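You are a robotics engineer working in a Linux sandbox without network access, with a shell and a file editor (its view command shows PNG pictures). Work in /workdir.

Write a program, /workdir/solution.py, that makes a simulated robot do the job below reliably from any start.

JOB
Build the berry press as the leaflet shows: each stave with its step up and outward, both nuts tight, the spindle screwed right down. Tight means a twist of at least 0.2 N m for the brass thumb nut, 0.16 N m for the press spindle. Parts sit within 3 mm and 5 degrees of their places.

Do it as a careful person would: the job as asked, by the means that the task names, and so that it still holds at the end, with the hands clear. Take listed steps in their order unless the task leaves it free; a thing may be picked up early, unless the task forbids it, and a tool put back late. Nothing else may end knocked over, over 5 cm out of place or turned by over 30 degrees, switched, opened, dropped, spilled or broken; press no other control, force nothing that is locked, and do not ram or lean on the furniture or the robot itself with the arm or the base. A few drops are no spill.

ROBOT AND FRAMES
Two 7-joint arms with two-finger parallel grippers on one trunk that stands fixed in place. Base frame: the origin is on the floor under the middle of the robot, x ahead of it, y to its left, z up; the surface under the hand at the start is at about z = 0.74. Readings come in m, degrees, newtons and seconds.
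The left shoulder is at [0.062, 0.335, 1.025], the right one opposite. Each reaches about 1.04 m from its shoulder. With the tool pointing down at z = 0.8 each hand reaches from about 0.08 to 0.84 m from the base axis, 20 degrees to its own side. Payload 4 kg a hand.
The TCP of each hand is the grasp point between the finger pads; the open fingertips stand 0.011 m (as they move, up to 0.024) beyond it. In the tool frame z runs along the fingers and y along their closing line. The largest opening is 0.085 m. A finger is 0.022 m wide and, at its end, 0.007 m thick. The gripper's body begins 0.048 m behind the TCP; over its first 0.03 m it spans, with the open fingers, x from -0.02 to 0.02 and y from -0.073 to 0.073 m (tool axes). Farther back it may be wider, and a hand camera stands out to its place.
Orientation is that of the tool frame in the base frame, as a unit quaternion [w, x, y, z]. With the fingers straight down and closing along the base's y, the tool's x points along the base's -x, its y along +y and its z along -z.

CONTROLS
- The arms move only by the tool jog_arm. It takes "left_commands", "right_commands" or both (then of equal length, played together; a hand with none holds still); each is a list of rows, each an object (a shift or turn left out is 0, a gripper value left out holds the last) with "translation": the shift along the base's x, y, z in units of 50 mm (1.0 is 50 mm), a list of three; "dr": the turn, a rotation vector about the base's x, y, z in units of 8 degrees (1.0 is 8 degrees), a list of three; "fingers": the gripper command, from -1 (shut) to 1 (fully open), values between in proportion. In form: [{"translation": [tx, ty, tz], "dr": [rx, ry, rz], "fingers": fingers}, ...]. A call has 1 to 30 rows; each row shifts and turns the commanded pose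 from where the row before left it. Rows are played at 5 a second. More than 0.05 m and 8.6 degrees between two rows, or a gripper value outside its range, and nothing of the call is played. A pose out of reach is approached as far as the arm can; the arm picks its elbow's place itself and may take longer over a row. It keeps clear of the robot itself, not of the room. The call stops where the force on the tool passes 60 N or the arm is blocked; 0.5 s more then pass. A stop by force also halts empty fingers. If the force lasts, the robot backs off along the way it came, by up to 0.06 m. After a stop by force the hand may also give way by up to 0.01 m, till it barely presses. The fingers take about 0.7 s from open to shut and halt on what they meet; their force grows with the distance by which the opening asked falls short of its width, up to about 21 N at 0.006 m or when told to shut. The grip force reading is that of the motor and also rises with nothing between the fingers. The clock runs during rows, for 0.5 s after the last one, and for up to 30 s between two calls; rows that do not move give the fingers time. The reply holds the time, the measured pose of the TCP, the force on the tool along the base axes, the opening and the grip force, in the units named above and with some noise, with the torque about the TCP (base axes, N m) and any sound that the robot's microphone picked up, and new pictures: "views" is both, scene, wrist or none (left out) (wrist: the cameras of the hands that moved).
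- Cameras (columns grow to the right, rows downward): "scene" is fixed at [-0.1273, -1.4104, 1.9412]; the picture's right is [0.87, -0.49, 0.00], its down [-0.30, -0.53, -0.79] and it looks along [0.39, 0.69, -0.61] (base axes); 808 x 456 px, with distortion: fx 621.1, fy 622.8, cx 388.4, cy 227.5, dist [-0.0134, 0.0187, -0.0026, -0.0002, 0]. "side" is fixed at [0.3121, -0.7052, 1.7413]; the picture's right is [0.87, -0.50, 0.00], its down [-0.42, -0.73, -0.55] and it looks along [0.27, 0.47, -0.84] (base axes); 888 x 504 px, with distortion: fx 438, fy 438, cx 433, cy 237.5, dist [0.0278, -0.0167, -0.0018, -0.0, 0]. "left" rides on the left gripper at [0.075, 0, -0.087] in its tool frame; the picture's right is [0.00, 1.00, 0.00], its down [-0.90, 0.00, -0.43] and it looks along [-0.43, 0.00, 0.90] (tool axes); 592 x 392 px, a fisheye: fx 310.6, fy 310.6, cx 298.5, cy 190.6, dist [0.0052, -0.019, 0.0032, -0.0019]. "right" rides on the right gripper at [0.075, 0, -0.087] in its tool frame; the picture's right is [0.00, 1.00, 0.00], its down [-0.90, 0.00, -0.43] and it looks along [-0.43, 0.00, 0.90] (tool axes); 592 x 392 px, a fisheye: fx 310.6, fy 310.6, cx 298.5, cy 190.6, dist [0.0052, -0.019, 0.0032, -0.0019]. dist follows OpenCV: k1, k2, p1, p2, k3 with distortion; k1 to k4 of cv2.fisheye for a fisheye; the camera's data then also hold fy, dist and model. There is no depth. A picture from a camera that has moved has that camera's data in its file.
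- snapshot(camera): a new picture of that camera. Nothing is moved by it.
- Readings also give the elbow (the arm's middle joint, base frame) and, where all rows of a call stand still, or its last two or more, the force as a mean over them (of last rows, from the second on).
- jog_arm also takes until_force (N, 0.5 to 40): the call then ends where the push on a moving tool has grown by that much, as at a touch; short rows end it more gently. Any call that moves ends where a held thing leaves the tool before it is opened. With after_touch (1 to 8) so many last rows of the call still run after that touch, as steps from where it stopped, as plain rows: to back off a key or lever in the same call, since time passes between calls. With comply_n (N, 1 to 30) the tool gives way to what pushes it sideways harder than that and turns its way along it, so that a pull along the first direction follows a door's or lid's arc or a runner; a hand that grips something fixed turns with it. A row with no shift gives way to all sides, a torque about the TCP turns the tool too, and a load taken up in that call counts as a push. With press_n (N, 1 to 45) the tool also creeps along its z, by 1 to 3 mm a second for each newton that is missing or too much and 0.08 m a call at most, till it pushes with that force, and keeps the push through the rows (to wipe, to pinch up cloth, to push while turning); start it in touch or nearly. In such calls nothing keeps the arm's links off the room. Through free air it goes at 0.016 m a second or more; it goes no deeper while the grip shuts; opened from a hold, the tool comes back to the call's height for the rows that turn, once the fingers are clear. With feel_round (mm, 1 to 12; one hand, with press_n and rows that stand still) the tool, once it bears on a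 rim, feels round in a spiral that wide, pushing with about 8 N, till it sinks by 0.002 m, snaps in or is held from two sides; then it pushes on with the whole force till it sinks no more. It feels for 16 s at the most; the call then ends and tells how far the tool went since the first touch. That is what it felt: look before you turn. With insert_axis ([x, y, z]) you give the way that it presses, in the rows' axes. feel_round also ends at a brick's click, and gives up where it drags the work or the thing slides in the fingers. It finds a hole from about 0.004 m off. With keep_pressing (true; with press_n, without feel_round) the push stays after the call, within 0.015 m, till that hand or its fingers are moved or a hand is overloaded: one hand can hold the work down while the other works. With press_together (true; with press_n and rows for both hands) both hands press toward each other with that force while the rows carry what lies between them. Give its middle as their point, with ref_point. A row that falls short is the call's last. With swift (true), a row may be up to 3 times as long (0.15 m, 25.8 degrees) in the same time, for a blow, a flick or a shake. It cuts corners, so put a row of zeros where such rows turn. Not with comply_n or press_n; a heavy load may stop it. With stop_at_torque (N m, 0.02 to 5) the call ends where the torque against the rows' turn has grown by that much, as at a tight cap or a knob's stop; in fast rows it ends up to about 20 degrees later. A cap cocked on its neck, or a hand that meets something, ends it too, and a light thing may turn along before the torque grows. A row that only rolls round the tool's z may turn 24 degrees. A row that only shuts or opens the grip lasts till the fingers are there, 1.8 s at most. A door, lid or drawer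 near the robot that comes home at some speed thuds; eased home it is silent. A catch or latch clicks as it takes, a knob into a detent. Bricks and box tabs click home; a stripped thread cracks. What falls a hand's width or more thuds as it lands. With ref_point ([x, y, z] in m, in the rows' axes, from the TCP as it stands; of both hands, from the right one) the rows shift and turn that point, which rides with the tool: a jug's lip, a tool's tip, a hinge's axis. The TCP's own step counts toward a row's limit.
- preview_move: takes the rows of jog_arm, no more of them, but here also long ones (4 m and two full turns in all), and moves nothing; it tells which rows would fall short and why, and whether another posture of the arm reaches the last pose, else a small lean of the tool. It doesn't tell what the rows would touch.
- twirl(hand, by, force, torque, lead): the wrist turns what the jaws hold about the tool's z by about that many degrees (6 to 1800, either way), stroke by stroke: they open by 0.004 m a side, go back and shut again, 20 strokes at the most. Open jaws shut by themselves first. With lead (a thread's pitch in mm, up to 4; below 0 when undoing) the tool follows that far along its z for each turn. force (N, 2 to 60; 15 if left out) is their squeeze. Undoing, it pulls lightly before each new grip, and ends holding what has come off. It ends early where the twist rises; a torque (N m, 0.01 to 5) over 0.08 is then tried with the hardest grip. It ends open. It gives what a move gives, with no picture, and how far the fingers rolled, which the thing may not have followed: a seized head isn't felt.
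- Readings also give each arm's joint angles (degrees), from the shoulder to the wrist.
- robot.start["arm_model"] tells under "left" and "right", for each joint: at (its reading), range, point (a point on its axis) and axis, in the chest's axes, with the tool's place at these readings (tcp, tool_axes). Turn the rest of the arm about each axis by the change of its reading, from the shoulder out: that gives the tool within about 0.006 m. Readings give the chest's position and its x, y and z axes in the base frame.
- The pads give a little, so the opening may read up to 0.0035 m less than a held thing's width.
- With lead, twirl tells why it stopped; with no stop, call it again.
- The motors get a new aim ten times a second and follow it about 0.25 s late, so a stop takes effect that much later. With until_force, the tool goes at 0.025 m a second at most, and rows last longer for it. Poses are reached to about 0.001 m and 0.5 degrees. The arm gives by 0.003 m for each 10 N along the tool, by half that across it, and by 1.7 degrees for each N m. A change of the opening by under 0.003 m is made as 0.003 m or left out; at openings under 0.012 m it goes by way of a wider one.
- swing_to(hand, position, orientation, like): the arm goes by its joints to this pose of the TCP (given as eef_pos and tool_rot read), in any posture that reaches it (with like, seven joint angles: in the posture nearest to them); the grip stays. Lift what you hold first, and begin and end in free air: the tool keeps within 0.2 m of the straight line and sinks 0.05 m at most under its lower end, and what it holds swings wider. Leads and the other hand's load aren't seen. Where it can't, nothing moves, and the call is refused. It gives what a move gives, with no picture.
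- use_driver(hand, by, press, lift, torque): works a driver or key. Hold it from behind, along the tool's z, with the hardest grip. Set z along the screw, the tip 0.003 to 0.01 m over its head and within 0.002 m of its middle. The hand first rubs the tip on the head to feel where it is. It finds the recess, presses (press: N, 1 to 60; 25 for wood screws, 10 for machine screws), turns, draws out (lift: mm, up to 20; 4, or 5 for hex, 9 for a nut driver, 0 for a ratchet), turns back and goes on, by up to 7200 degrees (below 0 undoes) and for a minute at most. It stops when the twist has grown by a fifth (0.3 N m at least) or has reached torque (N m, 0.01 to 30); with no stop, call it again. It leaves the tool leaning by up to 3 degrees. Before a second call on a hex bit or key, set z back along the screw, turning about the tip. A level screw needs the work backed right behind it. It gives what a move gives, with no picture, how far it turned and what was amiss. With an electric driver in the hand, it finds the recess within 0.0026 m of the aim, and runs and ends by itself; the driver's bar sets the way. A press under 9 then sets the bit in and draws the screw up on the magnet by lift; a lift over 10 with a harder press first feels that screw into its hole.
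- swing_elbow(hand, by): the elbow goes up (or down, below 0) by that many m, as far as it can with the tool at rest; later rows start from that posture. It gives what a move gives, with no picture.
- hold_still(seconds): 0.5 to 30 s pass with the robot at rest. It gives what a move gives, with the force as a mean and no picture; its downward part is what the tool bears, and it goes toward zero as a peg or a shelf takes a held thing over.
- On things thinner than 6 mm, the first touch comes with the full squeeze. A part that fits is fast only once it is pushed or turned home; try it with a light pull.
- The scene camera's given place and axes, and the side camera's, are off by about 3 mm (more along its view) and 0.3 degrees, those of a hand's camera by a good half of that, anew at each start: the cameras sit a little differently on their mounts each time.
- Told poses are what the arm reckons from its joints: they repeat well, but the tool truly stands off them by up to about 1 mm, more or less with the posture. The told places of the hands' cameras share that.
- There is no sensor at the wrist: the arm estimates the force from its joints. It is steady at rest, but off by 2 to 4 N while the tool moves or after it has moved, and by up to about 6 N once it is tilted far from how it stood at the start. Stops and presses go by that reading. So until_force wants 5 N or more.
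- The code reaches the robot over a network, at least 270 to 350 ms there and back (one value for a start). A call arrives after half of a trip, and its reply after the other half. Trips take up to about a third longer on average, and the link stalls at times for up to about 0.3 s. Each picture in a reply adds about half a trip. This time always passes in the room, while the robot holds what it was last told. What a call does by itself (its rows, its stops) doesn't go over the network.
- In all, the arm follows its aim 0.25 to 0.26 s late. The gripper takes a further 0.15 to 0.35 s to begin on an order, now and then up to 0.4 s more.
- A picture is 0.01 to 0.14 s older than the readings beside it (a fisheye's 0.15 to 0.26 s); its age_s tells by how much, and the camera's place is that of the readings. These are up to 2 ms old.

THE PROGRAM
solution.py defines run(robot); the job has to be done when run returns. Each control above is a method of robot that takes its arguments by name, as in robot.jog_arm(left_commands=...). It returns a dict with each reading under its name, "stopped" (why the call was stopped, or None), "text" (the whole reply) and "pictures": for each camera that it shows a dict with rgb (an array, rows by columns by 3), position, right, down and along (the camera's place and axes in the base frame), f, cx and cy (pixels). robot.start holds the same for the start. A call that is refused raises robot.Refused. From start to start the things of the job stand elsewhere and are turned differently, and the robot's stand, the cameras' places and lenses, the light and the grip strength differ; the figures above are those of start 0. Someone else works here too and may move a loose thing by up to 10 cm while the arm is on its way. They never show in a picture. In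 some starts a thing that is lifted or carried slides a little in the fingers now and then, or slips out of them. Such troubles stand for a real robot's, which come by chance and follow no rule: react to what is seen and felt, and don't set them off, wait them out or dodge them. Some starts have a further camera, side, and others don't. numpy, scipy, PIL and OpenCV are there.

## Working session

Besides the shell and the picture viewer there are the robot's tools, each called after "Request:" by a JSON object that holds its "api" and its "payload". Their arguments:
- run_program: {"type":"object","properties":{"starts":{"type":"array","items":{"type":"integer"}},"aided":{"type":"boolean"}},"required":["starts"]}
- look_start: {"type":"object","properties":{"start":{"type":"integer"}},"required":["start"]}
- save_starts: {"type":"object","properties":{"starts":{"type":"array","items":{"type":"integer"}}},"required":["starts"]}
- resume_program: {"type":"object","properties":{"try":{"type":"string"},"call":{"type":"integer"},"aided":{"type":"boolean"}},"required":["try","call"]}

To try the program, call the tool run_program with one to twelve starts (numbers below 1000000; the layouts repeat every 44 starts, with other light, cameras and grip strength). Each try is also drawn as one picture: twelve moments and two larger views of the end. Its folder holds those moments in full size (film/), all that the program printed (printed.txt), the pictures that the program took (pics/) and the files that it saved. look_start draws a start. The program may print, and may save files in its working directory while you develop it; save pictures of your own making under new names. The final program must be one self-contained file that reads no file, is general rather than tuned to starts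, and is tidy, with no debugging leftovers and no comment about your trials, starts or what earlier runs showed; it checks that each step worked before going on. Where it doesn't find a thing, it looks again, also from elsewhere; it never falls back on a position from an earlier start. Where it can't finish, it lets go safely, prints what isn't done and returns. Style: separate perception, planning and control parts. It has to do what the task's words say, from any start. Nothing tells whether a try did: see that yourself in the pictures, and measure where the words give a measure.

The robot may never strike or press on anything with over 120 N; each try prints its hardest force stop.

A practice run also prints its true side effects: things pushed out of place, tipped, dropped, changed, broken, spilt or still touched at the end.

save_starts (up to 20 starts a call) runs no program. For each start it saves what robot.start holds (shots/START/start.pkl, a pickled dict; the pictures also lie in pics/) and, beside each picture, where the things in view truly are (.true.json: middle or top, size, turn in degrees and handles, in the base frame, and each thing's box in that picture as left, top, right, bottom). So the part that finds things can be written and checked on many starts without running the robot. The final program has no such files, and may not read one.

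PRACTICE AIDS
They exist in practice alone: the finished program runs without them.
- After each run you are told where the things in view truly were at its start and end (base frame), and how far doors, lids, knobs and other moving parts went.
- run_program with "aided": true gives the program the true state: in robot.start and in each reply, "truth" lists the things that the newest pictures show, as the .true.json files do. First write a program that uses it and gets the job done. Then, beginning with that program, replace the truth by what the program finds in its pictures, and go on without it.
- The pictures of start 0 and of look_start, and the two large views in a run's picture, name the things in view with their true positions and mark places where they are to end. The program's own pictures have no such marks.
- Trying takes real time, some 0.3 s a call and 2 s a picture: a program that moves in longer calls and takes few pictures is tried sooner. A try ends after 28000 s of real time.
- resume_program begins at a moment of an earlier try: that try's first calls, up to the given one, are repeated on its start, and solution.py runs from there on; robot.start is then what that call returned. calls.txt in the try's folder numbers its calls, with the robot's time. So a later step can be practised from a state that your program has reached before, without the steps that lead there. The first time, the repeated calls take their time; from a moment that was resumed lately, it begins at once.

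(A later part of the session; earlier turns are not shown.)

```bash
cd /workdir; cat src/g_skills.py
```

```text
PARK = {"left": tool_pose((0.24, 0.5, 1.08), 45), "right": tool_pose((0.24, -0.5, 1.08), -45)}
HOVER = 0.05
SEARCH = np.vstack([[(0, 0, 0)] * 2, ring(1, 0, 4), ring(1.5, 0, 4, 45), ring(2.2, 0, 8)])


class Worker:
    """The two hands' skills: getting about, looking, taking, seating and letting go."""

    def __init__(self, robot):
        self.link = Link(robot)
        self.hands = {side: Hand(self.link, side) for side in SHOULDER}
        self.scene = Scene()
        self.surveys, self.tried_grips = 0, []

    # ---- Getting about

    def partner(self, hand):
        return self.hands["left" if hand.side == "right" else "right"]

    def surroundings(self, hand):
        other = self.partner(hand)
        return np.vstack([self.scene.obstacles(), other.body.at(other.pose).surface(0.012)])

    def travel(self, hand, target):
        hand.move(*(load_route if hand.load else route)(hand.side, hand.aim, target, hand.body, self.surroundings(hand)))

    def adjust(self, hand, opening):
        """Opens or shuts the empty fingers, higher up if they would meet something here."""
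        swept = joined(*(gripper(np.eye(4), width) for width in np.linspace(hand.opening, opening, 5)))
        points = self.surroundings(hand)
        rise = next((z for z in steps(0, 0.2, 0.02) if clearance(swept, raised(hand.aim, z), points) > 0.004), 0)
        if rise:
            self.travel(hand, eased(hand.side, raised(hand.aim, rise)))
        hand.set_opening(opening)

    def park(self, hand):
        if gap(hand.aim, PARK[hand.side]) > 0.02:
            self.travel(hand, PARK[hand.side])
        if np.abs(wrap(np.subtract(hand.reading("joint angles"), easy_joints(hand.side, hand.aim)))).max() > 50:
            hand.swing(PARK[hand.side])

    def use(self, side):
        """This hand, with the other one out of its way."""
        hand = self.hands[side]
        self.park(self.partner(hand))
        return hand

    def swing_clear(self, hand):
        """Parks a hand without a planned way: straight up, then by its joints."""
        hand.aim = hand.pose
        hand.go(within_reach(hand.side, raised(hand.aim, max(0.0, PARK[hand.side][2, 3] - hand.aim[2, 3]))), pace=STEADY)
        hand.swing(PARK[hand.side])

    def withdraw(self, hand):
        """Lifts a hand out of wherever it was stopped, and puts away what it still holds."""
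        points = self.scene.obstacles()
        hand.aim = hand.pose
        rise = next((z for z in steps(0, 0.24, 0.02) if clearance(hand.body, raised(hand.aim, z), points) > 0.025), 0.1)
        stuck = hand.touch(rise * UP, 14, SLOW)
        hand.aim = hand.pose
        if hand.empty:
            hand.load = None
        if hand.load and stuck:
            self.let_go(hand, draw=HOVER)
        elif hand.load:
            self.put_away(hand)
        try:
            self.park(hand)
        except Trouble:
            self.swing_clear(hand)

    def clear_hands(self):
        """Leaves both hands empty and parked."""
        for hand in sorted(self.hands.values(), key=lambda hand: hand.load is not None):
            self.withdraw(hand)

    # ---- Looking

    def survey(self):
        """Looks over the whole table with both hands, each time from other places."""
        views = []
        for side in SHOULDER:
            hand = self.use(side)
            hand.set_opening(MAX_OPENING)
            for pose in lookouts(side, self.surveys):
                if clearance(hand.body, pose, self.scene.obstacles()) > 0.021:
                    self.travel(hand, pose)
                    views.append(hand.look())
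        self.surveys += 1
        self.scene.update(Survey(views))
        for name in LOOSE:
            if self.surveys > 1 and name not in self.scene.things and kind_of(name) in COLOURS:
                self.track_down(name, views)

    def track_down(self, name, views):
        """Searches for a part that has fallen, with close views of where it seems to be or else of the press."""
        looked = []
        while True:
            found = Hunt(views, kind_of(name), self.scene.others(name), self.scene.table).find() if views else self.scene[name]
            self.scene.things.pop(name, None)
            if found is not None:
                self.scene.things[name] = found
            point = apply(self.scene["base"].pose, (0, 0, 0.05)) if found is None else middle_of(found)
            if len(looked) == 3 or any(np.linalg.norm(point - other) < 0.05 for other in looked):
                return
            looked.append(point)
            views = views + self.look_about(point)

    def look_about(self, point):
        """Close views of a point from both sides and from beyond."""
        hand = self.use(min(SHOULDER, key=lambda side: gap(frame(SHOULDER[side]), frame(point))))
        views = []
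        for offset in ((0, 0.11, 0), (0.08, 0, 0), (0, -0.11, 0)):
            with contextlib.suppress(NoWay):
                views += self.look_round(hand, apply(frame(point, azimuth(hand.side, point)), offset), 0.22, (0,))
        return views

    def look_round(self, hand, point, distance=0.25, turns=(-45, 45)):
        """Views of a point with the empty hand turned these ways."""
        self.adjust(hand, MAX_OPENING)
        views = []
        for turn in turns:
            self.travel(hand, choose_viewpoint(hand.side, point, turn, distance, hand.body, self.surroundings(hand)))
            views.append(hand.look())
        return views

    def calibrate(self, hand):
        """Finds how the hand's camera sits on its mount, from the holes of the empty pan."""
        pan = self.scene["pan"]
        views = self.look_round(hand, apply(pan.pose, (0, 0, PAN_PLATE)), turns=(-85, 0, 85))
        hand.mount, pan.pose = calibrate_mount(views, pan, self.scene.others("pan"))

    def measure(self, name, views):
        """Corrects a thing's pose in the scene from close views."""
        held = [hand.carried for hand in self.hands.values() if hand.load]
        fit = locate(self.scene[name], views, self.scene.others(name) + held)
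        if not fit.good(0.4):
            raise Trouble(f"the {name} is not seen where it was")
        self.scene.put(name, fit.pose)

    def measure_load(self, hand, views):
        """Corrects how the load sits in the fingers; the first view is the hand's own."""
        if hand.empty:
            raise Trouble(f"the {hand.load_name} has slipped out of the fingers")
        tool = views[0].tool
        fit = locate_held(hand.load.at(tool @ hand.load.pose), views, self.scene.others())
        if fit.count >= 12 and fit.support < 0.25:
            raise Trouble(f"the {hand.load_name} is not seen in the fingers")
        if fit.good(0.4):
            hand.load.pose = inverse(tool) @ fit.pose

    # ---- Taking and letting go

    def reach_for(self, hand, name, grip, look=True):
        """Brings the open fingers round a thing, as a rule after a close look at it."""
        thing = self.scene[name]
        self.adjust(hand, grip.opening)
        self.travel(hand, within_reach(hand.side, backed(thing.pose @ grip.pose, HOVER)))
        if look:
            self.measure(name, [hand.look()])
        pose = thing.pose @ grip.pose
        near = backed(pose, 0.022)
        hand.move(near)
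        hand.settle(near)
        if hand.touch(0.022 * pose[:3, 2], 10, SLOW) and (place_of(pose) - place_of(hand.pose)) @ pose[:3, 2] > 0.003:
            hand.move(backed(hand.aim, HOVER), pace=STEADY)
            raise Trouble(f"the fingers met something on the way to the {name}")

    def close_on(self, hand, name, grip):
        hand.set_opening(0)
        if not hand.spans(grip.width):
            hand.set_opening(grip.opening)
            hand.move(backed(hand.aim, HOVER), pace=STEADY)
            raise Trouble(f"the fingers did not get hold of the {name}")
        thing, self.scene.handled = self.scene.things.pop(name), name
        miss = inverse(hand.pose) @ thing.pose @ grip.pose
        held = frame((miss[0, 3], 0, miss[2, 3])) @ inverse(grip.pose)
        hand.load, hand.load_name, hand.grip = thing.at(held), name, grip

    def take(self, hand, name, grip):
        """Grips a thing, lifts it and sees how it sits in the fingers."""
        in_rack = name in self.scene.riders("rack")
        self.tried_grips.append((hand.side, self.scene[name].pose @ grip.pose))
        self.reach_for(hand, name, grip)
        self.close_on(hand, name, grip)
        hand.move(raised(hand.aim, 0.03), pace=0.01)
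        if not in_rack:
            self.measure_load(hand, [hand.look()])

    def let_go(self, hand, pose=None, draw=0.035):
        """Opens and draws back. The scene gets the load at `pose`, else where the hand had it."""
        thing = hand.carried if pose is None else hand.load.at(pose)
        self.scene.things[hand.load_name], hand.load = thing, None
        hand.set_opening(hand.grip.loose)
        if draw:
            hand.move(backed(hand.aim, draw), pace=0.01)

    def set_down(self, hand, spot):
        """Puts the load on the table at this pose."""
        self.travel(hand, raised(hand.pose_for(spot), 0.035))
        self.measure_load(hand, [hand.look()])
        hand.move(raised(hand.pose_for(spot), 0.015), pace=STEADY)
        hand.touch(-0.025 * UP, pace=SLOW)
        self.let_go(hand, spot, HOVER)

    def set_aside(self, name, kept_clear=np.zeros((0, 3))):
        """Moves a part to a handy, free place on the table, and stands it up if it lies."""
        for _ in range(3):
            plan = plan_move(self.scene[name], self.scene.obstacles(name), kept_clear, self.scene.table, self.tried_grips)
            if plan:
                break
            self.drag_clear(name)
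        else:
            raise Trouble(f"no hand can move the {name}")
        side, grip, spot = plan
        hand, usual = self.use(side), tilt_of(REST_POSES[kind_of(name)][0])
        upset = any(abs(tilt_of(pose) - usual) > 5 for pose in (self.scene[name].pose, spot))
        self.take(hand, name, grip)
        self.set_down(hand, spot)
        if upset:
            self.track_down(name, [])

    def drag_clear(self, name):
        """Draws a part that cannot be gripped where it lies toward more room, with the shut fingers pressed on it."""
        side, pose, shift = plan_drag(self.scene[name], self.scene.obstacles(name), self.scene.table)
        hand = self.use(side)
        self.adjust(hand, 0)
        self.travel(hand, backed(pose, 0.03))
        if hand.touch(0.045 * pose[:3, 2], 6, SLOW):
            hand.go(shifted(hand.aim, shift), pace=0.004, press_n=6)
            self.scene.put(name, shifted(self.scene[name].pose, shift))
        hand.move(backed(hand.aim, HOVER), pace=0.01)
        self.scene.handled = name
        self.track_down(name, [])

    def put_away(self, hand):
        """Sets the load down on a free place by feel, however it may sit in the fingers by now."""
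        spot = plan_put_away(hand.side, hand.load, hand.grip, self.scene.obstacles(), self.scene.table)
        self.travel(hand, within_reach(hand.side, raised(hand.pose_for(spot), 0.12)))
        with contextlib.suppress(Trouble):
            self.measure_load(hand, [hand.look()])
        hand.go(raised(hand.pose_for(spot), 0.06), pace=SLOW, until_force=8)
        hand.touch(-0.07 * UP, pace=SLOW)
        self.let_go(hand, spot, HOVER)

    def seat(self, hand, line_up, entry, enough, step=0.001):
        """Lowers the load into a close fit, trying round about where it catches.

        `line_up()` looks and gives the load's goal. It can first catch at the height `entry`
        over that goal, and is taken to be in once it is less than `enough` over it.
        """
        for attempt, offset in enumerate(SEARCH):
            if attempt in (0, 1, 6, 10):
                goal = line_up()
            hover = raised(hand.pose_for(shifted(goal, offset * step)), entry + 0.003)
            hand.move(raised(hover, 0.003), hover, pace=0.01)
            hand.settle(hover, place_of(hand.load.pose))
            hand.touch(-(entry + 0.003 - enough + 0.004) * UP)
            if hand.carried.pose[2, 3] - goal[2, 3] < enough:
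                return goal
            hand.move(raised(hand.aim, hover[2, 3] + 0.003 - hand.aim[2, 3]), pace=SLOW)
        raise Trouble(f"the {hand.load_name} does not go into its place")

    def bottom_out(self, hand, goal, slack=0.003):
        """Lowers the seated load till it rests, which has to be within `slack` of its goal."""
        for push in range(8):
            before = hand.carried.pose[2, 3] - goal[2, 3]
            hand.touch(-(before + 0.006) * UP, min(8 + 2.5 * push, 14), CREEP if push else SLOW)
            over = hand.carried.pose[2, 3] - goal[2, 3]
            if over < 0.003 or (push >= 2 and before - over < 0.001):
                break
        if over > slack:
            self.measure_load(hand, [hand.look()])
        if hand.carried.pose[2, 3] - goal[2, 3] > slack:
            raise Trouble(f"the {hand.load_name} does not go all the way down")

    def rub_on(self, hand, point):
        """Presses lightly on a point with the shut fingers and moves them in small circles."""
        self.adjust(hand, 0)
        above = backed(tool_pose(point, azimuth(hand.side, point)), fingertip(0) + 0.025)
        self.travel(hand, above)
        if hand.touch(-0.03 * UP, 10, SLOW):
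            hand.follow([shifted(hand.aim, offset) for offset in (*ring(0.002, 0, 8), *ring(0.003, 0, 8), (0, 0, 0))], press_n=7)
        hand.move(above, pace=STEADY)

    # ---- Both hands together

    def carry(self, grips, poses, **options):
        """Both hands take the base through these poses. Gives the reason if they stopped early."""
        for first in range(0, len(poses), MAX_ROWS):
            plans = {side: rows_along(self.hands[side].aim, [pose @ grip for pose in poses[first:first + MAX_ROWS]])
                     for side, grip in grips.items()}
            stopped = self.link.call("jog_arm", **{f"{side}_commands": plans[side][0] for side in plans}, **options)["stopped"]
            for side, hand in self.hands.items():
                hand.aim = hand.pose if stopped else plans[side][1]
            if stopped:
                return stopped
        return None

    def set_both(self, opening):
        self.link.call("jog_arm", **{f"{side}_commands": [finger_row(opening)] for side in SHOULDER})

    def carry_base(self, site):
        """Lifts the base by its two rods and sets it down at the site."""
        base = self.scene["base"]
        grips = plan_carry(base, site, self.scene.obstacles("base"))
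        self.use("left")
        for side, grip in grips.items():
            self.reach_for(self.hands[side], "base", grip, look=side == "left")
        start = base.pose
        holds = {side: inverse(start) @ hand.aim for side, hand in self.hands.items()}
        count = max(2, math.ceil(gap(start, site) / 0.008), math.ceil(abs(wrap(yaw_of(site) - yaw_of(start))) / 3))
        way = ([raised(start, z) for z in steps(0, CARRY_HEIGHT, 0.006)]
               + [raised(blend(start, site, share), CARRY_HEIGHT) for share in np.linspace(0, 1, count + 1)]
               + [raised(site, z) for z in steps(0.012, CARRY_HEIGHT, 0.006)[::-1]])
        self.set_both(0)
        stopped = "did not get hold of its rods"
        if all(hand.spans(0.008) for hand in self.hands.values()):
            stopped = self.carry(holds, way)
            now = self.hands["left"].aim @ inverse(holds["left"])
            self.carry(holds, [raised(now, -z) for z in steps(0, now[2, 3] - TABLE_Z + 0.003, 0.002)], until_force=10)
        now = self.hands["left"].pose @ inverse(holds["left"])
        self.scene.put("base", frame((*now[:2, 3], TABLE_Z), yaw_of(now)))
        self.set_both(grips["left"].opening)
        for hand in self.hands.values():
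            hand.move(backed(hand.aim, 0.06), pace=STEADY)
        self.clear_hands()
        if stopped:
            raise Trouble(f"the hands with the base {stopped}")
```

```bash
cd /workdir; sed -n 1,330p src/d_scene.py
```

```text
CELL = 0.003
CELLS = np.stack(np.meshgrid(np.arange(0.2, 1.1, CELL), np.arange(-0.9, 0.8, CELL), indexing="ij"), axis=-1)
LEVELS = (0.005, 0.011, 0.021, 0.034, 0.06, 0.09, 0.118)
HUE = {"base": "warm", "rack": "warm", "block": "warm", "stamp": "warm", "post": "warm", "stave": "warm",
       "nut": "brass", "beam": "green", "hoop": "green", "pan": "plain", "spindle": "plain", "leaflet": "paper"}
CONTRAST = {kind: {"warm": WARM, "brass": WARM, "green": GREEN}.get(hue) for kind, hue in HUE.items()}
PLAIN_SHAPES = {"base": SHAPES["base"][:1], "pan": [Tube(0.06, (0.015, 0.025))],
                "leaflet": [Box((0, 0.06), (-0.21, 0.21), (0, 0.006))]}
SEARCH_YAWS = {"base": range(0, 180, 4), "rack": range(90, 270, 4), "beam": range(0, 180, 4), "block": range(0, 90, 10),
               "leaflet": range(-40, 41, 3), "spindle": range(0, 360, 10)}
ON_TABLE = (0.004, 0.004, 0, 0, 0, 4)


def tints(view, blur):
    """Each pixel's warmth, greenness and brightness, judged against the table's own colour."""
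    log = np.log(cv2.GaussianBlur(view.rgb, (0, 0), blur) + 6)
    tint = np.dstack([log[..., 0] - log[..., 2], log[..., 1] - (log[..., 0] + log[..., 2]) / 2, log.mean(axis=2)])
    seen = tint[view.free > 0]
    return tint - np.median(seen[seen[:, 0] < np.percentile(seen[:, 0], 25)], axis=0)


def hues(view):
    """How far each pixel is of each hue."""
    warmth, green, _ = np.moveaxis(tints(view, 0.7), -1, 0)
    return {"table": (1 - ramp(warmth, 0.25, 0.35)),
            "paper": np.maximum(ramp(warmth, 0.15, 0.3), ramp(view.rgb.min(axis=2), 215, 240)),
            "warm": ramp(warmth, 0.55, 0.85),
            "brass": ramp(warmth, 0.45, 0.75) * ramp(green, 0.13, 0.25),
            "green": ramp(green, 0.08, 0.22) * (1 - ramp(warmth, 0.4, 0.6)),
            "plain": ramp(warmth, 0.2, 0.35) * (1 - ramp(warmth, 0.8, 1.0))}


@functools.lru_cache(maxsize=None)
def template(kind, yaw):
    """For each level that cuts the thing: which cells lie in it, and which in a band round it."""
    thing = Thing(kind, frame(yaw=yaw) @ REST_POSES[kind][0], PLAIN_SHAPES.get(kind))
    count = int(np.abs(thing.surface(0.02)[:, :2]).max() / CELL) + 7
    axis = CELL * np.arange(-count, count + 1)
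    cuts = {}
    for level in LEVELS:
        points = np.stack(np.meshgrid(axis, axis, [level], indexing="ij"), axis=-1)[:, :, 0]
        inside = (thing.distance(points) < 0.0003).astype(np.uint8)
        if inside.any():
            away = CELL * cv2.distanceTransform(1 - inside, cv2.DIST_L2, 5)
            hidden = (kind == "leaflet") & (points @ heading(yaw) > 0.03)
            cuts[level] = inside.astype(np.float32), ((away > 0.005) & (away < 0.015) & ~hidden).astype(np.float32)
    return cuts


class Survey:
    """Views of the whole table, in which things are found by their hue and bulk."""

    def __init__(self, views):
        self.views = views
        self.hues = [hues(view) for view in views]
        self.pixels = {level: [self._cell_pixels(view, level) for view in views] for level in LEVELS}
        self.table = self._find_table()
        self.open = [self._on_table(view) for view in views]

    @staticmethod
    def _cell_pixels(view, level):
        return view.project(np.dstack([CELLS, np.full(CELLS.shape[:2], TABLE_Z + level)])).astype(np.float32)

    def _levelled(self, images, level):
        return np.array([cv2.remap(image, pixels, None, cv2.INTER_LINEAR)
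                         for image, pixels in zip(images, self.pixels[level])])

    def _find_table(self):
        """The corners of the table's top."""
        seen = self._levelled([view.free for view in self.views], LEVELS[0])
        blue = (seen * self._levelled([hue["table"] for hue in self.hues], LEVELS[0])).sum(axis=0)
        mask = cv2.morphologyEx((blue > 0.7 * seen.sum(axis=0) + 0.1).astype(np.uint8), cv2.MORPH_OPEN, np.ones((9, 9)))
        _, labels, stats, _ = cv2.connectedComponentsWithStats(mask)
        if len(stats) < 2:
            raise Trouble("the table is not seen")
        cells = CELLS[labels == 1 + stats[1:, cv2.CC_STAT_AREA].argmax()]
        return cv2.boxPoints(cv2.minAreaRect(cells.astype(np.float32)))

    def _on_table(self, view):
        """1 where a pixel of the view looks at the table or at something on it."""
        rows, columns = np.indices(view.free.shape)
        places = view.on_level(np.dstack([columns, rows]), TABLE_Z)
        return view.free * (inset(self.table, places) > 0.002).astype(np.float32)

    def discount(self, thing):
        """Leaves the pixels that show this thing out of further searches."""
        for view, mask in zip(self.views, self.open):
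            mask *= 1 - view.silhouette(thing)

    def _evidence(self, hue, level):
        """For each cell: whether the views show the hue there on the whole, and whether all of them do."""
        seen = self._levelled(self.open, level)
        shown = self._levelled([hues[hue] for hues in self.hues], level)
        mean = ((seen * shown).sum(axis=0) + 0.01) / (seen.sum(axis=0) + 0.1)
        return mean, np.minimum(mean, np.where(seen > 0.9, shown, 1).min(axis=0))

    def guesses(self, kind, count=3):
        """The likeliest places of a thing of this kind, each as a score up to 1 and the thing."""
        evidence = functools.lru_cache(maxsize=None)(lambda level: self._evidence(HUE[kind], level))
        best, yaws = np.full(CELLS.shape[:2], -1.0), np.zeros(CELLS.shape[:2])
        for yaw in SEARCH_YAWS.get(kind, (0,)):
            cuts = template(kind, yaw)
            area, band_area = (sum(cut[k].sum() for cut in cuts.values()) for k in (0, 1))
            score = sum(cv2.filter2D(evidence(level)[0], -1, inside / area)
                        - cv2.filter2D(evidence(level)[1], -1, band / band_area) for level, (inside, band) in cuts.items())
            yaws[score > best] = yaw
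            best = np.maximum(best, score)
        found = []
        for _ in range(count):
            cell = np.unravel_index(best.argmax(), best.shape)
            found.append((best[cell], Thing(kind, frame((*CELLS[cell], TABLE_Z), yaws[cell]) @ REST_POSES[kind][0])))
            best[np.linalg.norm(CELLS - CELLS[cell], axis=-1) < 0.025] = -1
        return found

    def share(self, hue, points, others):
        """How much of the hue the views show at each of these points."""
        seen = np.array([view.shows(points, others) for view in self.views])
        shown = np.array([view.sample(hues[hue], view.project(points)) for view, hues in zip(self.views, self.hues)])
        return (seen * shown).sum(axis=0) / (seen.sum(axis=0) + 0.1)

    def fitted(self, thing, others):
        return fit_outline(thing, self.views, ON_TABLE, others, CONTRAST[thing.kind], (4, 3, 2), frame(place_of(thing.pose)))

    def turned_right(self, thing, others):
        """Settles what a thing's bulk leaves open: where the pan's spout and the base's close pins point."""
        if thing.kind == "pan":
            spout = sum(self.share("plain", apply(thing.pose, ring(r, 0.014, 180)), others) for r in (0.078, 0.085, 0.092))
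            return thing.pose @ frame(yaw=2 * np.argmax(sum(np.roll(spout, k) for k in range(-2, 3))))
        if thing.kind == "base":
            pins = [(x, y, BASE_TOP + z) for x, y in PINS for z in (0.004, 0.008)]
            return max(thing.pose, thing.pose @ frame(yaw=180), key=lambda pose: self.share("brass", apply(pose, pins), others).sum())
        return thing.pose

    def confirms(self, thing, others):
        """Whether the thing is still where it is thought to be."""
        fit = self.fitted(thing, others)
        return fit.good(0.35) and gap(fit.pose, thing.pose) < 0.006

    def find(self, kind, others):
        """A thing of this kind that is not among the others, or None."""
        best, best_merit = None, 0.9
        for score, guess in self.guesses(kind):
            if score > 0.3 and score + 1 > best_merit:
                fit = self.fitted(guess, others)
                if fit.count >= 12 and score + fit.support > best_merit:
                    best, best_merit = guess.at(fit.pose), score + fit.support
        if best is not None and kind in ("base", "pan", "rack"):
            best.pose = self.turned_right(best, others)
            best.pose = self.fitted(filled_rack(best.pose) if kind == "rack" else best, others).pose
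        return best


DETAILS = {"base": SHAPES["base"][1:3], "beam": [BUSH]}
IN_HAND = {"stave": (0.0015, 0.0008, 0.001, 1, 2, 0.5), "post": (0.002, 0.001, 0.0005, 1, 3, 0),
           "stamp": (0.002, 0.001, 0.001, 1, 3, 0), "beam": (0.002, 0.001, 0.001, 1, 2, 1),
           "hoop": (0.002, 0.002, 0.002, 5, 5, 3), "pan": (0.003, 0.003, 0.003, 4, 4, 3),
           "nut": (0.002, 0.0005, 0.0005, 0, 0, 0), "spindle": (0.002, 0.001, 0.002, 1.5, 3, 8)}
HEAVY = ("post", "stamp", "beam")
NEAR, FAR = (8, 4, 3, 2), (20, 12, 8, 4, 3, 2)


def locate_nut(nut, views, freedom, others, pivot=None):
    """Fits an upright nut by its top face if that is brighter than all round it, and any other by all its edges."""
    radii = (6, 4, 3, 2)
    face = fit_outline(Thing("nut", nut.pose, NUT_FACES[:1]), views, freedom, others, BRIGHT, radii, pivot)
    if face.good(0.7) and tilt_of(nut.pose) < 20:
        return face
    return fit_outline(with_telltales(nut), views, freedom, others, None, radii, pivot)


def locate_rack(rack, views):
    """Fits the full rack both ways round; the steps of its staves tell which is right."""
    racks = (filled_rack(rack.pose @ frame(yaw=turn), STAVE_FACES) for turn in (0, 180))
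    return max((fit_outline(rack, views, ON_TABLE, (), None, NEAR) for rack in racks), key=lambda fit: fit.support)


def locate(thing, views, others):
    """Fits a thing that rests on something level, first as a whole and then by its finest marks."""
    pivot = frame(place_of(thing.pose))
    if thing.kind == "pan":
        fit = fit_holes(thing, views, ON_TABLE, others, (4, 3, 2), pivot)
        return fit if fit.good(0.7) else fit_holes(search_holes(thing, views[0]), views, ON_TABLE, others)
    fit = fit_outline(thing, views, ON_TABLE, others, CONTRAST[thing.kind], NEAR, pivot)
    if not fit.good(0.6):
        any_edges = fit_outline(thing, views, ON_TABLE, others, None, NEAR, pivot)
        any_edges.support -= 0.1
        fit = max(fit, any_edges, fit_outline(thing, views, ON_TABLE, others, CONTRAST[thing.kind], FAR, pivot),
                  key=lambda fit: fit.support)
    if thing.kind == "nut":
        fine = locate_nut(thing.at(fit.pose), views, (0.002, 0.002, 0, 0, 0, 0), others, pivot)
        return fine if fine.good() else fit
    if thing.kind in DETAILS:
        details = Thing(thing.kind, fit.pose, DETAILS[thing.kind])
        fine = fit_outline(details, views, (0.001, 0.001, 0, 0, 0, 0.5 * (thing.kind == "base")), others, None, (3, 2))
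        return Fit(fine.pose, (fit.support + fine.support) / 2, fit.count) if fine.good() else fit
    return fit


def locate_held(thing, views, others):
    """Fits a part in the hand that took the first of the views."""
    tool, axis = views[0].tool, thing.pose[:3, 2]
    pivot = frame(apply(tool, (0, 0, fingertip(views[0].opening) - 0.008)))
    across = unit(np.cross(tool[:3, 1], axis))
    pivot[:3, :3] = np.stack([across, np.cross(axis, across), axis], axis=1)
    freedom = np.array(IN_HAND[thing.kind])
    if thing.kind == "pan":
        fit = fit_holes(thing, views, freedom, (), (4, 3, 2), pivot)
        drooping = (thing.at(pivot @ turned((angle, 0, 0)) @ inverse(pivot) @ thing.pose) for angle in range(-20, 21, 5))
        return fit if fit.good(0.8) else max((fit_holes(search_holes(pan, views[0]), views, freedom, (), (4, 3, 2), pivot)
                                              for pan in drooping), key=lambda fit: fit.support)
    if thing.kind == "nut":
        return locate_nut(thing, views, freedom, others, pivot)
    if thing.kind == "beam":
        thing = with_telltales(thing)
    if len(views) > 1:
        others = [*others, Thing("gripper", tool, gripper(tool, views[0].opening).solids[:9])]
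    elif thing.kind == "spindle":
        freedom *= (0.1, 0.2, 1, 0.1, 0.05, 0)
    fit = fit_outline(thing, views, freedom, others, None, (6, 4, 3, 2), pivot)
    if fit.good(0.7):
        return fit
    slips = itertools.product(range(-30, 31, 10), (0, 0.005, 0.01, 0.016)) if thing.kind in HEAVY else [(0, 0)]
    guesses = (pivot @ turned((0, swing, 0)) @ inverse(pivot) @ raised(thing.pose, -slide) for swing, slide in slips)
    slid = max((fit_outline(thing.at(guess), views, 2 * freedom, others, None, (10, 6, 4, 3, 2), pivot) for guess in guesses),
               key=lambda fit: fit.count * (fit.support - 0.5))
    return slid if slid.good(max(0.6, fit.support + 0.15), fit.count / 2) else fit


def presence(thing, views, others):
    """How well the views show a part at its place in the press, where it has little play."""
    if thing.kind == "pan":
        return fit_holes(thing, views, (0.002, 0.002, 0, 0, 0, 2), others, (4, 3, 2)).support
    return np.mean([fit_outline(thing, views, (0.0007, 0.0007, 0.001, 1.5, 1.5, 1.5), others, contrast, (4, 3, 2)).support
                    for contrast in (None, CONTRAST[thing.kind])])


def locate_hanging(thing, views, others, height):
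    """Fits a part that may have stuck on its way down, at most this high over its place."""
    return max((fit_outline(thing.at(raised(thing.pose, by)), views, (0.0015, 0.0015, 0.005, 3, 3, 1), others,
                            CONTRAST[thing.kind], (12, 8, 4, 3, 2)) for by in steps(0, height, 0.008)), key=lambda fit: fit.support)


def locate_on_axis(thing, views):
    """Fits the height and turn of a nut or the spindle on its thread."""
    guesses = [thing.at(raised(thing.pose, by)) for by in (0, -0.004, 0.004)]
    if thing.kind == "nut":
        fits = (locate_nut(guess, views, (0.002, 0.002, 0.005, 0, 0, 0), ()) for guess in guesses)
    else:
        fits = (fit_outline(guess, views, (0.0003, 0.0003, 0.005, 0, 0, 6), (), None, (8, 5, 3, 2)) for guess in guesses)
    return max(fits, key=lambda fit: fit.support)


# Warmth, greenness and brightness of each kind: their means and their spreads.
WOOD, PAINT = ((1.15, 0.08, -0.2), (0.22, 0.05, 0.5)), ((0.1, 0.42, -0.4), (0.22, 0.16, 0.6))
COLOURS = {"stave": ((0.82, 0.1, 0.3), (0.2, 0.035, 0.45)), "post": WOOD, "stamp": WOOD, "hoop": PAINT, "beam": PAINT,
           "nut": ((1.7, 0.38, -0.2), (0.5, 0.15, 0.6)), "spindle": ((0.38, -0.02, -0.3), (0.1, 0.03, 0.9)),
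           "pan": ((0.45, 0.0, -0.1), (0.15, 0.04, 0.7))}
# The turns and flips about its middle that a part's bulk leaves open.
ROLLS = {"stave": [(0, 0, 45), (0, 0, 90), (0, 0, 135)], "spindle": [(0, 0, 45), (0, 0, -45)],
         "beam": [(45, 0, 0), (90, 0, 0), (135, 0, 0)],
         "nut": [*ring(40, 0, 6), *ring(75, 0, 9), *ring(110, 0, 9), *ring(145, 0, 6), (180, 0, 0)]}
FLIPS = {"stave": [(180, 0, 0), (0, 180, 0), (0, 0, 180)], "nut": [*ring(20, 0, 5), (180, 0, 0)]}
# The places on another thing into which a part can fall.
SEATS = {("stave", "rack"): RACK_SLOTS, ("stave", "pan"): PAN_SLOTS, ("post", "base"): [ON_BASE @ rod for rod in RODS],
         ("nut", "base"): [rod @ frame((0, 0, THREAD_TOP)) for rod in RODS]}


def expected(view, things, table):
    """For each pixel: how far off the known things or the table are there (0 if neither is), and which it shows."""
    rays = view.rays(np.dstack(np.indices(view.free.shape)[::-1]))
    depth = (TABLE_Z - view.eye[2]) / np.minimum(rays[..., 2], -1e-3)
    kinds = np.where(inset(table, view.eye + depth[..., None] * rays) > 0.002, "table", "").astype("U8")
    for thing in things:
        area, entry = view.silhouette(thing) > 0, np.full(depth.shape, np.inf)
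        entry[area] = thing.entries(view.eye, rays[area]).min(axis=0)
        kinds[entry < depth] = thing.kind
        depth = np.minimum(depth, entry)
    return depth * view.free * ~np.isin(kinds, ("", "leaflet")), kinds


def misfit(colours, mean, spread):
    """The negative logarithm of a normal density, but for a constant."""
    off = np.subtract(colours, mean)
    return (np.sum(off @ np.linalg.inv(spread) * off, axis=-1) + np.linalg.slogdet(spread)[1]) / 2


def votes(view, kind, depth, kinds):
    """For each pixel: up to 1 if it looks like a part of this kind, down to -1 if like what is expected there."""
    tint, mean, spread = tints(view, 0.9), COLOURS[kind][0], np.diag(COLOURS[kind][1]) ** 2
    unlike = np.full(depth.shape, misfit(mean, mean, spread) + 4.5)
    for known in np.unique(kinds[depth > 0]):
        area = (kinds == known) & (depth > 0)
        colours = tint[area]
        if len(colours) > 30:
            off = np.abs(colours[:, 0] - np.median(colours[:, 0]))
            for _ in range(3):
                usual = colours[off <= np.percentile(off, 75)]
                off = misfit(colours, usual.mean(axis=0), 2 * np.cov(usual.T) + np.diag((0.025, 0.008, 0.05)) ** 2)
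            unlike[area] = np.minimum(unlike[area], off)
    return np.tanh((unlike - misfit(tint, mean, spread)) / 2) * (kinds != kind)


@functools.lru_cache(maxsize=None)
def probes(kind):
    """Points in a part, and points in a shell round it."""
    thing = Thing(kind, np.eye(4))
    low, high = thing.surface().min(axis=0), thing.surface().max(axis=0)
    points = np.random.default_rng(0).uniform(low - 0.012, high + 0.012, (20000, 3))
    distance = thing.distance(points)
    return points[distance < 0][:100], points[(distance > 0.004) & (distance < 0.012)][:100]


def resting_poses(thing, others):
    """The poses in which a part would fill much the same room and be in a seat or rest on what is under its middle."""
    middle = middle_of(thing)
    for seat in (other.pose @ seat for other in others for seat in SEATS.get((thing.kind, other.kind), [])):
        if np.linalg.norm(middle_of(thing.at(seat)) - middle) < 0.009:
            yield from (seat, seat @ frame(yaw=180))
    drops = [other.entries(middle, -UP[None]).min() for other in others]
    for floor, rest in itertools.product({TABLE_Z, max([TABLE_Z, *(middle[2] - np.array(drops))])}, REST_POSES[thing.kind]):
        points, place = thing.at(rest).surface(0.015), (*middle[:2], floor)
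        misses = [np.abs(thing.distance(apply(frame(place, yaw), points))).mean() for yaw in range(0, 360, 5)]
        if min(misses) < 0.005:
            yield from (frame(place, 5 * np.argmin(misses) + turn) @ rest for turn in (0, 180))


def locate_free(thing, views, others):
    """Fits a part that may lie in any pose, trying the ways round that its bulk leaves open."""
```

```bash
cd /workdir; sed -n 330,510p src/d_scene.py; cat dev/h/full.py; cat dev/vu.py
```

```text
    """Fits a part that may lie in any pose, trying the ways round that its bulk leaves open."""
    marked = with_telltales(thing)
    middle = frame(middle_of(thing.at(np.eye(4))))
    views = sorted(views, key=lambda view: view.shows(thing.surface(), others).mean()
                   / np.linalg.norm(view.eye - middle_of(thing)) ** 2)[-4:]

    def depth(pose):
        return TABLE_Z - thing.at(pose).surface(0.03)[:, 2].min()

    def merit(fit, bonus=0.0):
        return fit.count * (fit.support + bonus - 40 * max(0.0, depth(fit.pose) - 0.002) - 0.4)

    def best_turn(pose, turns, slides, radii):
        pivots = [pose @ middle @ frame(slide * UP) @ turned(turn) for turn in [(0, 0, 0), *turns] for slide in slides]
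        return max((fit_outline(marked.at(pivot @ inverse(middle)), views, (0.005, 0.005, 0.006, 6, 6, 12), others, None, radii, pivot)
                    for pivot in pivots), key=merit)

    rolled = best_turn(thing.pose, ROLLS.get(thing.kind, []), (0,), (10, 6, 4, 3, 2))
    free = best_turn(rolled.pose, FLIPS.get(thing.kind, []), (0, -0.007, 0.007), (6, 4, 3, 2))
    resting = [fit_outline(marked.at(pose), views, ON_TABLE, others, None, NEAR, frame(middle_of(thing.at(pose))))
               for pose in resting_poses(thing.at(free.pose), others)]
    best = max([free, *resting], key=lambda fit: merit(fit, 0.15 * (fit is not free)))
    return Fit(raised(best.pose, max(0.0, depth(best.pose))), best.support, best.count)


class Hunt:
    """A search for a part that may lie anywhere in any pose, by its colour where the known things do not explain it."""

    def __init__(self, views, kind, others, table):
        self.views, self.kind, self.others = views, kind, others
        self.random = np.random.default_rng(len(views))
        self.maps = []
        for view in views:
            depth, kinds = expected(view, others, table)
            self.maps.append(np.dstack([depth, votes(view, kind, depth, kinds)]).astype(np.float32))

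    def evidence(self, points):
        """For each point: the mean and the least vote of the views that see it."""
        total, count, least = -0.5, 1, 1
        for view, image in zip(self.views, self.maps):
            depth, vote = np.moveaxis(view.sample(image, view.project(points)), -1, 0)
            seen = depth > np.linalg.norm(points - view.eye, axis=-1)
            total, count, least = total + seen * vote, count + seen, np.minimum(least, np.where(seen, vote, 1))
        return total / count, np.minimum(least, total / count)

    def scores(self, turns, places):
        inside, outside = (points @ np.swapaxes(turns, 1, 2) + places[:, None] for points in probes(self.kind))
        return self.evidence(inside)[0].mean(axis=1) - np.maximum(self.evidence(outside)[1], 0).mean(axis=1)

    def seeds(self):
        """Points that may lie in the part, and how likely each is."""
        points = []
        for view, image in zip(self.views, self.maps):
            chances = (image[..., 0] > 0) * cv2.erode(np.maximum(image[..., 1], 0), np.ones((2, 2))).astype(float) + 1e-9
            rows, columns = np.unravel_index(self.random.choice(chances.size, 8000, p=chances.ravel() / chances.sum()), chances.shape)
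            reach = image[rows, columns, 0] - 0.2 * self.random.random(len(rows)) ** 3
            points.append(view.eye + reach[:, None] * view.rays(np.stack([columns, rows], axis=1)))
        points = np.vstack(points)
        points = points[np.argsort(-self.evidence(points)[0])[:15000]]
        return points, self.evidence(points[:, None] + 0.003 * np.vstack([np.eye(3), -np.eye(3)]))[0].mean(axis=1)

    def guess(self, seeds):
        """Scatters poses over the seeds and breeds the best of them. Gives a score up to 1 and the thing."""
        inside = probes(self.kind)[0]
        middle, turns = inside.mean(axis=0), Rotation.random(1500, self.random)
        places = self.random.choice(seeds, 1500) - turns.apply(self.random.choice(inside, 1500))
        for spread in (1, 1, 1, 0.7, 0.7, 0.5, 0.35, 0.2, 0):
            scores = self.scores(turns.as_matrix(), places)
            best = np.argsort(-scores)[:20].repeat(20)
            noise = spread * self.random.normal(size=(400, 6)) * (np.arange(400) % 20 > 0)[:, None]
            middles = places[best] + turns[best].apply(middle) + 0.007 * noise[:, :3]
            turns = Rotation.from_rotvec(0.2 * noise[:, 3:]) * turns[best]
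            places = middles - turns.apply(middle)
        return scores.max(), Thing(self.kind, frame(places[0]) @ turned(turns[0].as_rotvec(degrees=True)))

    def guesses(self, count=4):
        points, chances = self.seeds()
        for _ in range(count):
            away = np.linalg.norm(points - points[chances.argmax()], axis=1)
            score, thing = self.guess(points[(away < 0.05) & (chances > chances.max() - 0.3)])
            chances[(thing.distance(points) < 0.012) | (away < 0.02)] = -1
            yield score, thing

    def turned_right(self, thing):
        """Settles what a part's bulk leaves open. The beam's top is where the bush breaks its colour,
        the top of a part with like ends is up or toward the robot, and the pan's spout is looked for."""
        middle = frame(middle_of(thing.at(np.eye(4))))
        ways = [thing.pose, thing.pose @ middle @ turned((180, 0, 0)) @ inverse(middle)]
        if thing.kind == "beam":
            bush = ring(0.009, BEAM_HEIGHT, 12)
            thing = thing.at(min(ways, key=lambda pose: self.evidence(apply(pose, bush))[0].mean() + 0.25 * pose[2, 2]))
        if thing.kind in ("pan", "post", "hoop"):
            thing = thing.at(max(ways, key=lambda pose: pose[:3, 2] @ (-0.3, 0, 1)))
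        if thing.kind == "pan":
            spout = sum(self.evidence(apply(thing.pose, ring(r, 0.014, 180)))[0] for r in (0.078, 0.085, 0.092))
            thing = thing.at(thing.pose @ frame(yaw=2 * np.argmax(sum(np.roll(spout, k) for k in range(-2, 3)))))
        return thing

    def find(self):
        """The part, or None."""
        best, best_merit = None, 0.6
        for score, guess in sorted(self.guesses(), key=lambda pair: -pair[0]):
            if score + 0.9 > best_merit:
                fit = locate_free(self.turned_right(guess), self.views, self.others)
                merit = fit.support + self.scores(fit.pose[None, :3, :3], fit.pose[None, :3, 3])[0]
                if fit.count >= 12 and merit > best_merit:
                    best, best_merit = self.turned_right(guess.at(fit.pose)), merit
        return best


STAVES = [f"stave {k}" for k in range(1, 11)]
POSTS, NUTS = ["post 1", "post 2"], ["nut 1", "nut 2"]
LOOSE = ["pan", "beam", "hoop", "stamp", "block", *POSTS, *STAVES, "spindle", *NUTS]


def kind_of(name):
    return name.split()[0]


class Scene:
    """What is known of the table and of the things on it, by name. Held things are not in it.

    `fitted` names the parts that have been checked in their places in the press,
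    `handled` the part that was last in hand.
    """

    def __init__(self):
        self.things, self.fitted, self.handled, self.table = {}, set(), None, None

    def __getitem__(self, name):
        if name not in self.things:
            raise Trouble(f"the {name} has not been found")
        return self.things[name]

    def others(self, *names):
        return [thing for name, thing in self.things.items() if name not in names]

    def obstacles(self, *names):
        return np.vstack([np.zeros((0, 3)), *(thing.surface() for thing in self.others(*names))])

    def riders(self, name):
        """The parts that move when this thing does."""
        if name == "rack" and name in self.things:
            return [stave for stave in STAVES if stave in self.things
                    and self[name].distance(place_of(self[stave].pose)) < 0]
        kinds = {"base": SHAPES, "pan": ("stave", "hoop", "stamp")}.get(name, ())
        return [part for part in self.fitted if kind_of(part) in kinds]

    def put(self, name, pose):
        motion = pose @ inverse(self[name].pose)
        for moved in (name, *self.riders(name)):
            self[moved].pose = motion @ self[moved].pose

    def _confirmed(self, name, survey):
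        return name in self.things and survey.confirms(self[name], self.others(name))

    def update(self, survey):
        """Checks all things against a survey and searches the table for those that are not where they were.
        The part that was last in hand may have fallen anywhere, so it is left for a closer search."""
        self.table = survey.table
        for name in ("base", "leaflet", "rack"):
            found = None if self._confirmed(name, survey) else survey.find(name, self.others(name, *self.riders(name)))
            if found is not None and name in self.things:
                turn = 0 if abs(wrap(yaw_of(found.pose) - yaw_of(self[name].pose))) < 90 else 180
                self.put(name, found.pose @ frame(yaw=turn))
            elif found is not None:
                self.things[name] = found
                if name == "rack":
                    self.things.update(zip(STAVES, (Thing("stave", found.pose @ slot) for slot in RACK_SLOTS)))
            if name in self.things:
                survey.discount(self[name])
        lost = [name for name in LOOSE if name not in self.fitted and (name == self.handled or not self._confirmed(name, survey))]
        self.things = {name: thing for name, thing in self.things.items() if name not in lost}
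        for thing in self.others("base", "leaflet", "rack"):
            survey.discount(thing)
        for name in lost:
            found = None if name != "pan" and name in (self.handled, *STAVES) else survey.find(kind_of(name), self.others())
            if found is not None:
                self.things[name] = found
                survey.discount(found)
import traceback
RESUME=None; LAST=99; FIRST=[0]
fit_pose=_fit
def _wrap(name):
    f=globals()[name]
    def g(thing,views,*a,**k):
        r=f(thing,views,*a,**k); log(name,thing.kind,len(views),dps(thing.pose,r.pose),'%.2f'%r.support,r.count,'<'+sys._getframe(1).f_code.co_name); return r
    globals()[name]=g
import sys
for _n_ in ('locate','locate_held','locate_on_axis','locate_hanging'): _wrap(_n_)
_pr=presence
def presence(t,*a):
    r=_pr(t,*a); log('presence',t.kind,'%.2f'%r); return r
_cal=calibrate_mount
def calibrate_mount(*a):
    m,p=_cal(*a); log('mount',dps(np.eye(4),m),ps(p)); return m,p
_take=Worker.close_on
_lr=locate_rack
def locate_rack(rack,views):
    log('rack',len(views),['%.2f'%fit_outline(filled_rack(rack.pose@frame(yaw=t),STAVE_FACES),views,ON_TABLE,(),None,NEAR).support for t in (0,180)]); r=_lr(rack,views); log('rack',dps(rack.pose,r.pose)); return r
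_se=Hand.settle
def settle(self,target,point=(0,0,0),*a,**k):
    c=CALLS[0]; a0=self.aim; m0=apply(self.pose,point)-apply(target,point); _se(self,target,point,*a,**k)
    log('settle',CALLS[0]-c,np.round(1000*m0,1),np.round(1000*(apply(self.pose,point)-apply(target,point)),1),np.round(1000*(apply(self.aim,point)-apply(a0,point)),1))
Hand.settle=settle
def close_on(self,hand,name,grip):
    log('grip',name,hand.side,'miss',np.round(1000*(place_of(hand.pose)-place_of(self.scene[name].pose@grip.pose)),1),ps(hand.aim),'lean%.0f'%(180-tilt_of(hand.aim))); _take(self,hand,name,grip); log('opening',hand.opening)
Worker.close_on=close_on
_tw=Hand.twirl
def twirl(self,by,*a):
    r=_tw(self,by,*a); log('twirl',round(by),r,{k:v for k,v in brief(self.link.readings).items()}); return r
Hand.twirl=twirl
_ts=Hand.twist
def twist(self):
    r=_ts(self); log('twist',r); return r
Hand.twist=twist
_up=Scene.update
def update(self,survey):
    old={n:t.pose for n,t in self.things.items()}; _up(self,survey)
    log('survey',' '.join('%s%s'%(n,ps(t.pose)) for n,t in self.things.items() if (n not in old and 'stave' not in n) or (n in old and gap(old[n],t.pose)>0.001)),'MISSING',[n for n in LOOSE if n not in self.things])
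Scene.update=update
_ti=Trouble.__init__
def _init(self,*a):
    Exception.__init__(self,*a)
    if sys._getframe(2).f_code.co_name!='low_route': log('TROUBLE',*a,'<',' '.join(f.name for f in traceback.extract_stack()[-6:-1]))
Trouble.__init__=_init
_pe=Job.persist
def persist(self,step):
    global ATTEMPTS
    ATTEMPTS=globals().get('TRIES',8); return _pe(self,step)
Job.persist=persist
_ji=Job.__init__
def _jinit(self,robot):
    _ji(self,robot); JOB[0]=self
    if RESUME:
        restore(self,*RESUME)
        if RESUME[1][0]!='r': FIRST[0]=int(RESUME[1])+1
        else:
            for l in open('/workdir/runs/%s/log.txt'%RESUME[0]):
                if '== step' in l: FIRST[0]=int(l.split()[3])
                if 'saved %s '%RESUME[1] in l: break
Job.__init__=_jinit
_steps=Job.steps
def _mk(job,k,title,step):
    def go():
        log('== step',k,title); step(); truths(job); save(job,str(k))
    return go
def _jsteps(self):
    return [(t,_mk(self,k,t,s)) for k,(t,s) in enumerate(_steps(self)) if (not RESUME or k>=FIRST[0]) and k<=LAST]
Job.steps=_jsteps

def truths(job):
    if 'truth' not in job.link.robot.start: return
    T=job.link.call('snapshot',camera='scene').get('truth',[])
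    log('TRUTH',[(t['name'],t.get('centre'),t.get('yaw'),t.get('tilt')) for t in T])
_hf=Hunt.find
def hfind(self):
    t0=time.time(); r=_hf(self); log('hunt',self.kind,len(self.views),'NONE' if r is None else ps(r.pose)+' mid '+str(np.round(middle_of(r),3)),'%.0fs'%(time.time()-t0)); return r
Hunt.find=hfind
_pm=plan_move
def plan_move(thing,*a):
    r=_pm(thing,*a); log('plan_move',thing.kind,ps(thing.pose),'->',r and (r[0],ps(r[2]))); return r
_pd=plan_drag
def plan_drag(thing,*a):
    r=_pd(thing,*a); log('plan_drag',r[0],ps(r[1]),np.round(r[2],3)); return r
_sv=Worker.survey
def survey(self):
    _sv(self)
    if self.surveys>1: truths(self); save(self,'r%d'%self.surveys)
Worker.survey=survey
import sys; sys.path.insert(0,'/workdir/dev'); sys.path.insert(0,'/workdir')
from core import *
import core, glob, pickle, json, os
from mont import mont
exec(open('/workdir/dev/dbg.py').read())
def lv(f):
    d=pickle.load(open(f,'rb'))
    if 'reading' in d:
        r=d['reading']; side=min(('left','right'),key=lambda s:np.linalg.norm(np.array(r[s+'_eef_pos'])-d['position']))
        w,x,y,z=r[side+'_tool_rot']; T=frame(r[side+'_eef_pos']); T[:3,:3]=Rotation.from_quat([x,y,z,w]).as_matrix()
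        return View(d,T[:3,3],r[side+'_grip_width'])
    v=View.__new__(View); v.__dict__.update(d); v.rgb=v.rgb.astype(np.float32); v._free=None
    if 'told' in d: v.tool[:3,:3]=d['told'][:3,:3]@CAMERA[:3,:3].T
    v.things=[Thing(k,p) for k,p in d['things'] if k in SHAPES]; v.name=f
    for k,val in getattr(View,'DEFAULTS',{}).items(): v.__dict__.setdefault(k,val)
    return v
def sv(s,side):
    r=pickle.load(open(f'/workdir/shots/{s}/start.pkl','rb'))
    w,x,y,z=r[side+'_tool_rot']; T=frame(r[side+'_eef_pos']); T[:3,:3]=Rotation.from_quat([x,y,z,w]).as_matrix()
    return View(r['pictures'][side],T[:3,3],r[side+'_grip_width'])
def draw(v,things=None,s=2,box=None,mask=False,others=(),g=1.0):
    things=getattr(v,'things',[]) if things is None else things
    im=(255*(v.rgb[:,:,::-1]/255)**g).astype(np.uint8)
    im=cv2.resize(im,None,fx=s,fy=s,interpolation=cv2.INTER_CUBIC)
    if mask:
        m=cv2.resize(v.free,None,fx=s,fy=s)>0.5; e=m^cv2.erode(m.astype(np.uint8),np.ones((3,3))).astype(bool); im[e]=(255,255,0)
    for t in things:
        P,_=visible_outline(t,v,others)
        if t.kind=='pan': P=np.vstack([P,apply(t.pose,PAN_HOLES)])
        for u in (v.project(P)+0.5)*s-0.5: cv2.circle(im,(int(round(u[0]*8)),int(round(u[1]*8))),5,(255,0,255),-1,cv2.LINE_AA,3)
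    if box is not None:
        if np.ndim(box[0])==1:
            c=v.project(np.array(box[0])); w=box[1]; h=box[2] if len(box)>2 else w; box=(c[0]-w,c[1]-h,c[0]+w,c[1]+h)
        x0,y0=int(box[0]*s),int(box[1]*s); W,H=int((box[2]-box[0])*s),int((box[3]-box[1])*s); B=1500
        im=cv2.copyMakeBorder(im,B,B,B,B,0)[y0+B:y0+B+H,x0+B:x0+B+W]
    return im
def show(ims,cols=3,out='v/a.png',labels=None): mont(ims,out,cols,1.0,labels)
def ortho(v,pose,half,res,z=0.0,hy=None):
    hy=half if hy is None else hy
    xs=np.arange(-half,half,res)+res/2; ys=np.arange(-hy,hy,res)+res/2
    X,Y=np.meshgrid(xs,-ys); P=apply(pose,np.stack([X,Y,np.full_like(X,z)],-1))
    u=v.project(P).astype(np.float32)
    return cv2.remap(v.rgb[:,:,::-1].astype(np.uint8),u,None,cv2.INTER_CUBIC)
def grid(im,half,res,step=0.01,hy=None):
    im=im.copy(); hy=half if hy is None else hy
    for x in np.arange(-int(half/step),int(half/step)+1)*step:
        for y in np.arange(-int(hy/step),int(hy/step)+1)*step:
            cv2.circle(im,(int(round(((x+half)/res-0.5)*8)),int(round(((hy-y)/res-0.5)*8))),8,(255,0,255) if (x or y) else (0,0,255),-1,cv2.LINE_AA,3)
    return im
def fl(run,pat): return sorted(glob.glob(f'/workdir/runs/{run:03d}_*/v*{pat}*.pkl'))
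os.chdir('/workdir')
def survey(s,run=None):
    d=sorted(glob.glob(f'/workdir/runs/{run or "03[89]"}_start{s}'))[-1]
    return [lv(f) for f in sorted(glob.glob(d+'/v*.pkl'))[:8]]
STARTS=[0,7,3,8,11,15,20,22,27,30,1,2,4,6]
def mosaic(vs,things=(),res=0.003,table=None):
    xs=np.arange(1.05,0.2,-res); ys=np.arange(0.8,-0.9,-res)
    X,Y=np.meshgrid(xs,ys,indexing='ij'); P=np.stack([X,Y,np.full_like(X,0.755)],-1)
    best=np.zeros(X.shape); im=np.zeros(X.shape+(3,))
    for v in vs:
        u=v.project(P); w=v.sample(v.free,u)/np.linalg.norm(P-v.eye,axis=-1); m=w>best; im[m]=v.sample(v.rgb,u)[m]; best[m]=w[m]
    im=np.ascontiguousarray(im[:,:,::-1].astype(np.uint8))
    px=lambda p:np.round(np.stack([(0.8-p[...,1])/res,(1.05-p[...,0])/res],-1)).astype(np.int32)
    for t in things:
        for s in t.solids: cv2.polylines(im,[cv2.convexHull(px(apply(t.pose@s.pose,s.surface(0.005))))],True,(255,0,255),1)
        if t.kind!='stave': cv2.putText(im,t.kind[:3],tuple(int(a) for a in px(place_of(t.pose))+(6,-6)),0,0.35,(0,255,255),1)
    if table is not None: cv2.polylines(im,[px(table)],True,(0,0,255),1)
    return im
def at(run,n,s=''): return lv(glob.glob(f'/workdir/runs/{run:03d}_start{s or "*"}/v{n:03d}_*.pkl')[0])
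def thing(v,kind,near=None):
    ts=[t for t in v.things if t.kind==kind]; return min(ts,key=lambda t:np.linalg.norm(place_of(t.pose)-(place_of(v.tool) if near is None else near)))
def rest(v,t): return [o for o in v.things if o is not t]
def sviews(run,s,n):
    """views of the survey that ended at call n"""
    fs=[f for f in sorted(glob.glob(f'/workdir/runs/{run:03d}_start{s}/v*.pkl'),key=lambda f:int(os.path.basename(f)[1:].split('_')[0])) if n-26<int(os.path.basename(f)[1:].split('_')[0])<=n]
    return [lv(f) for f in fs][-10:]
def state(run,s,tag):
    d=pickle.load(open(f'runs/{run:03d}_start{s}/s_{tag}.pkl','rb'))
    S=Scene(); S.things={n:Thing(k,p) for n,(k,p) in d['things'].items()}; S.__dict__.update(d['scene']); return S,d
```

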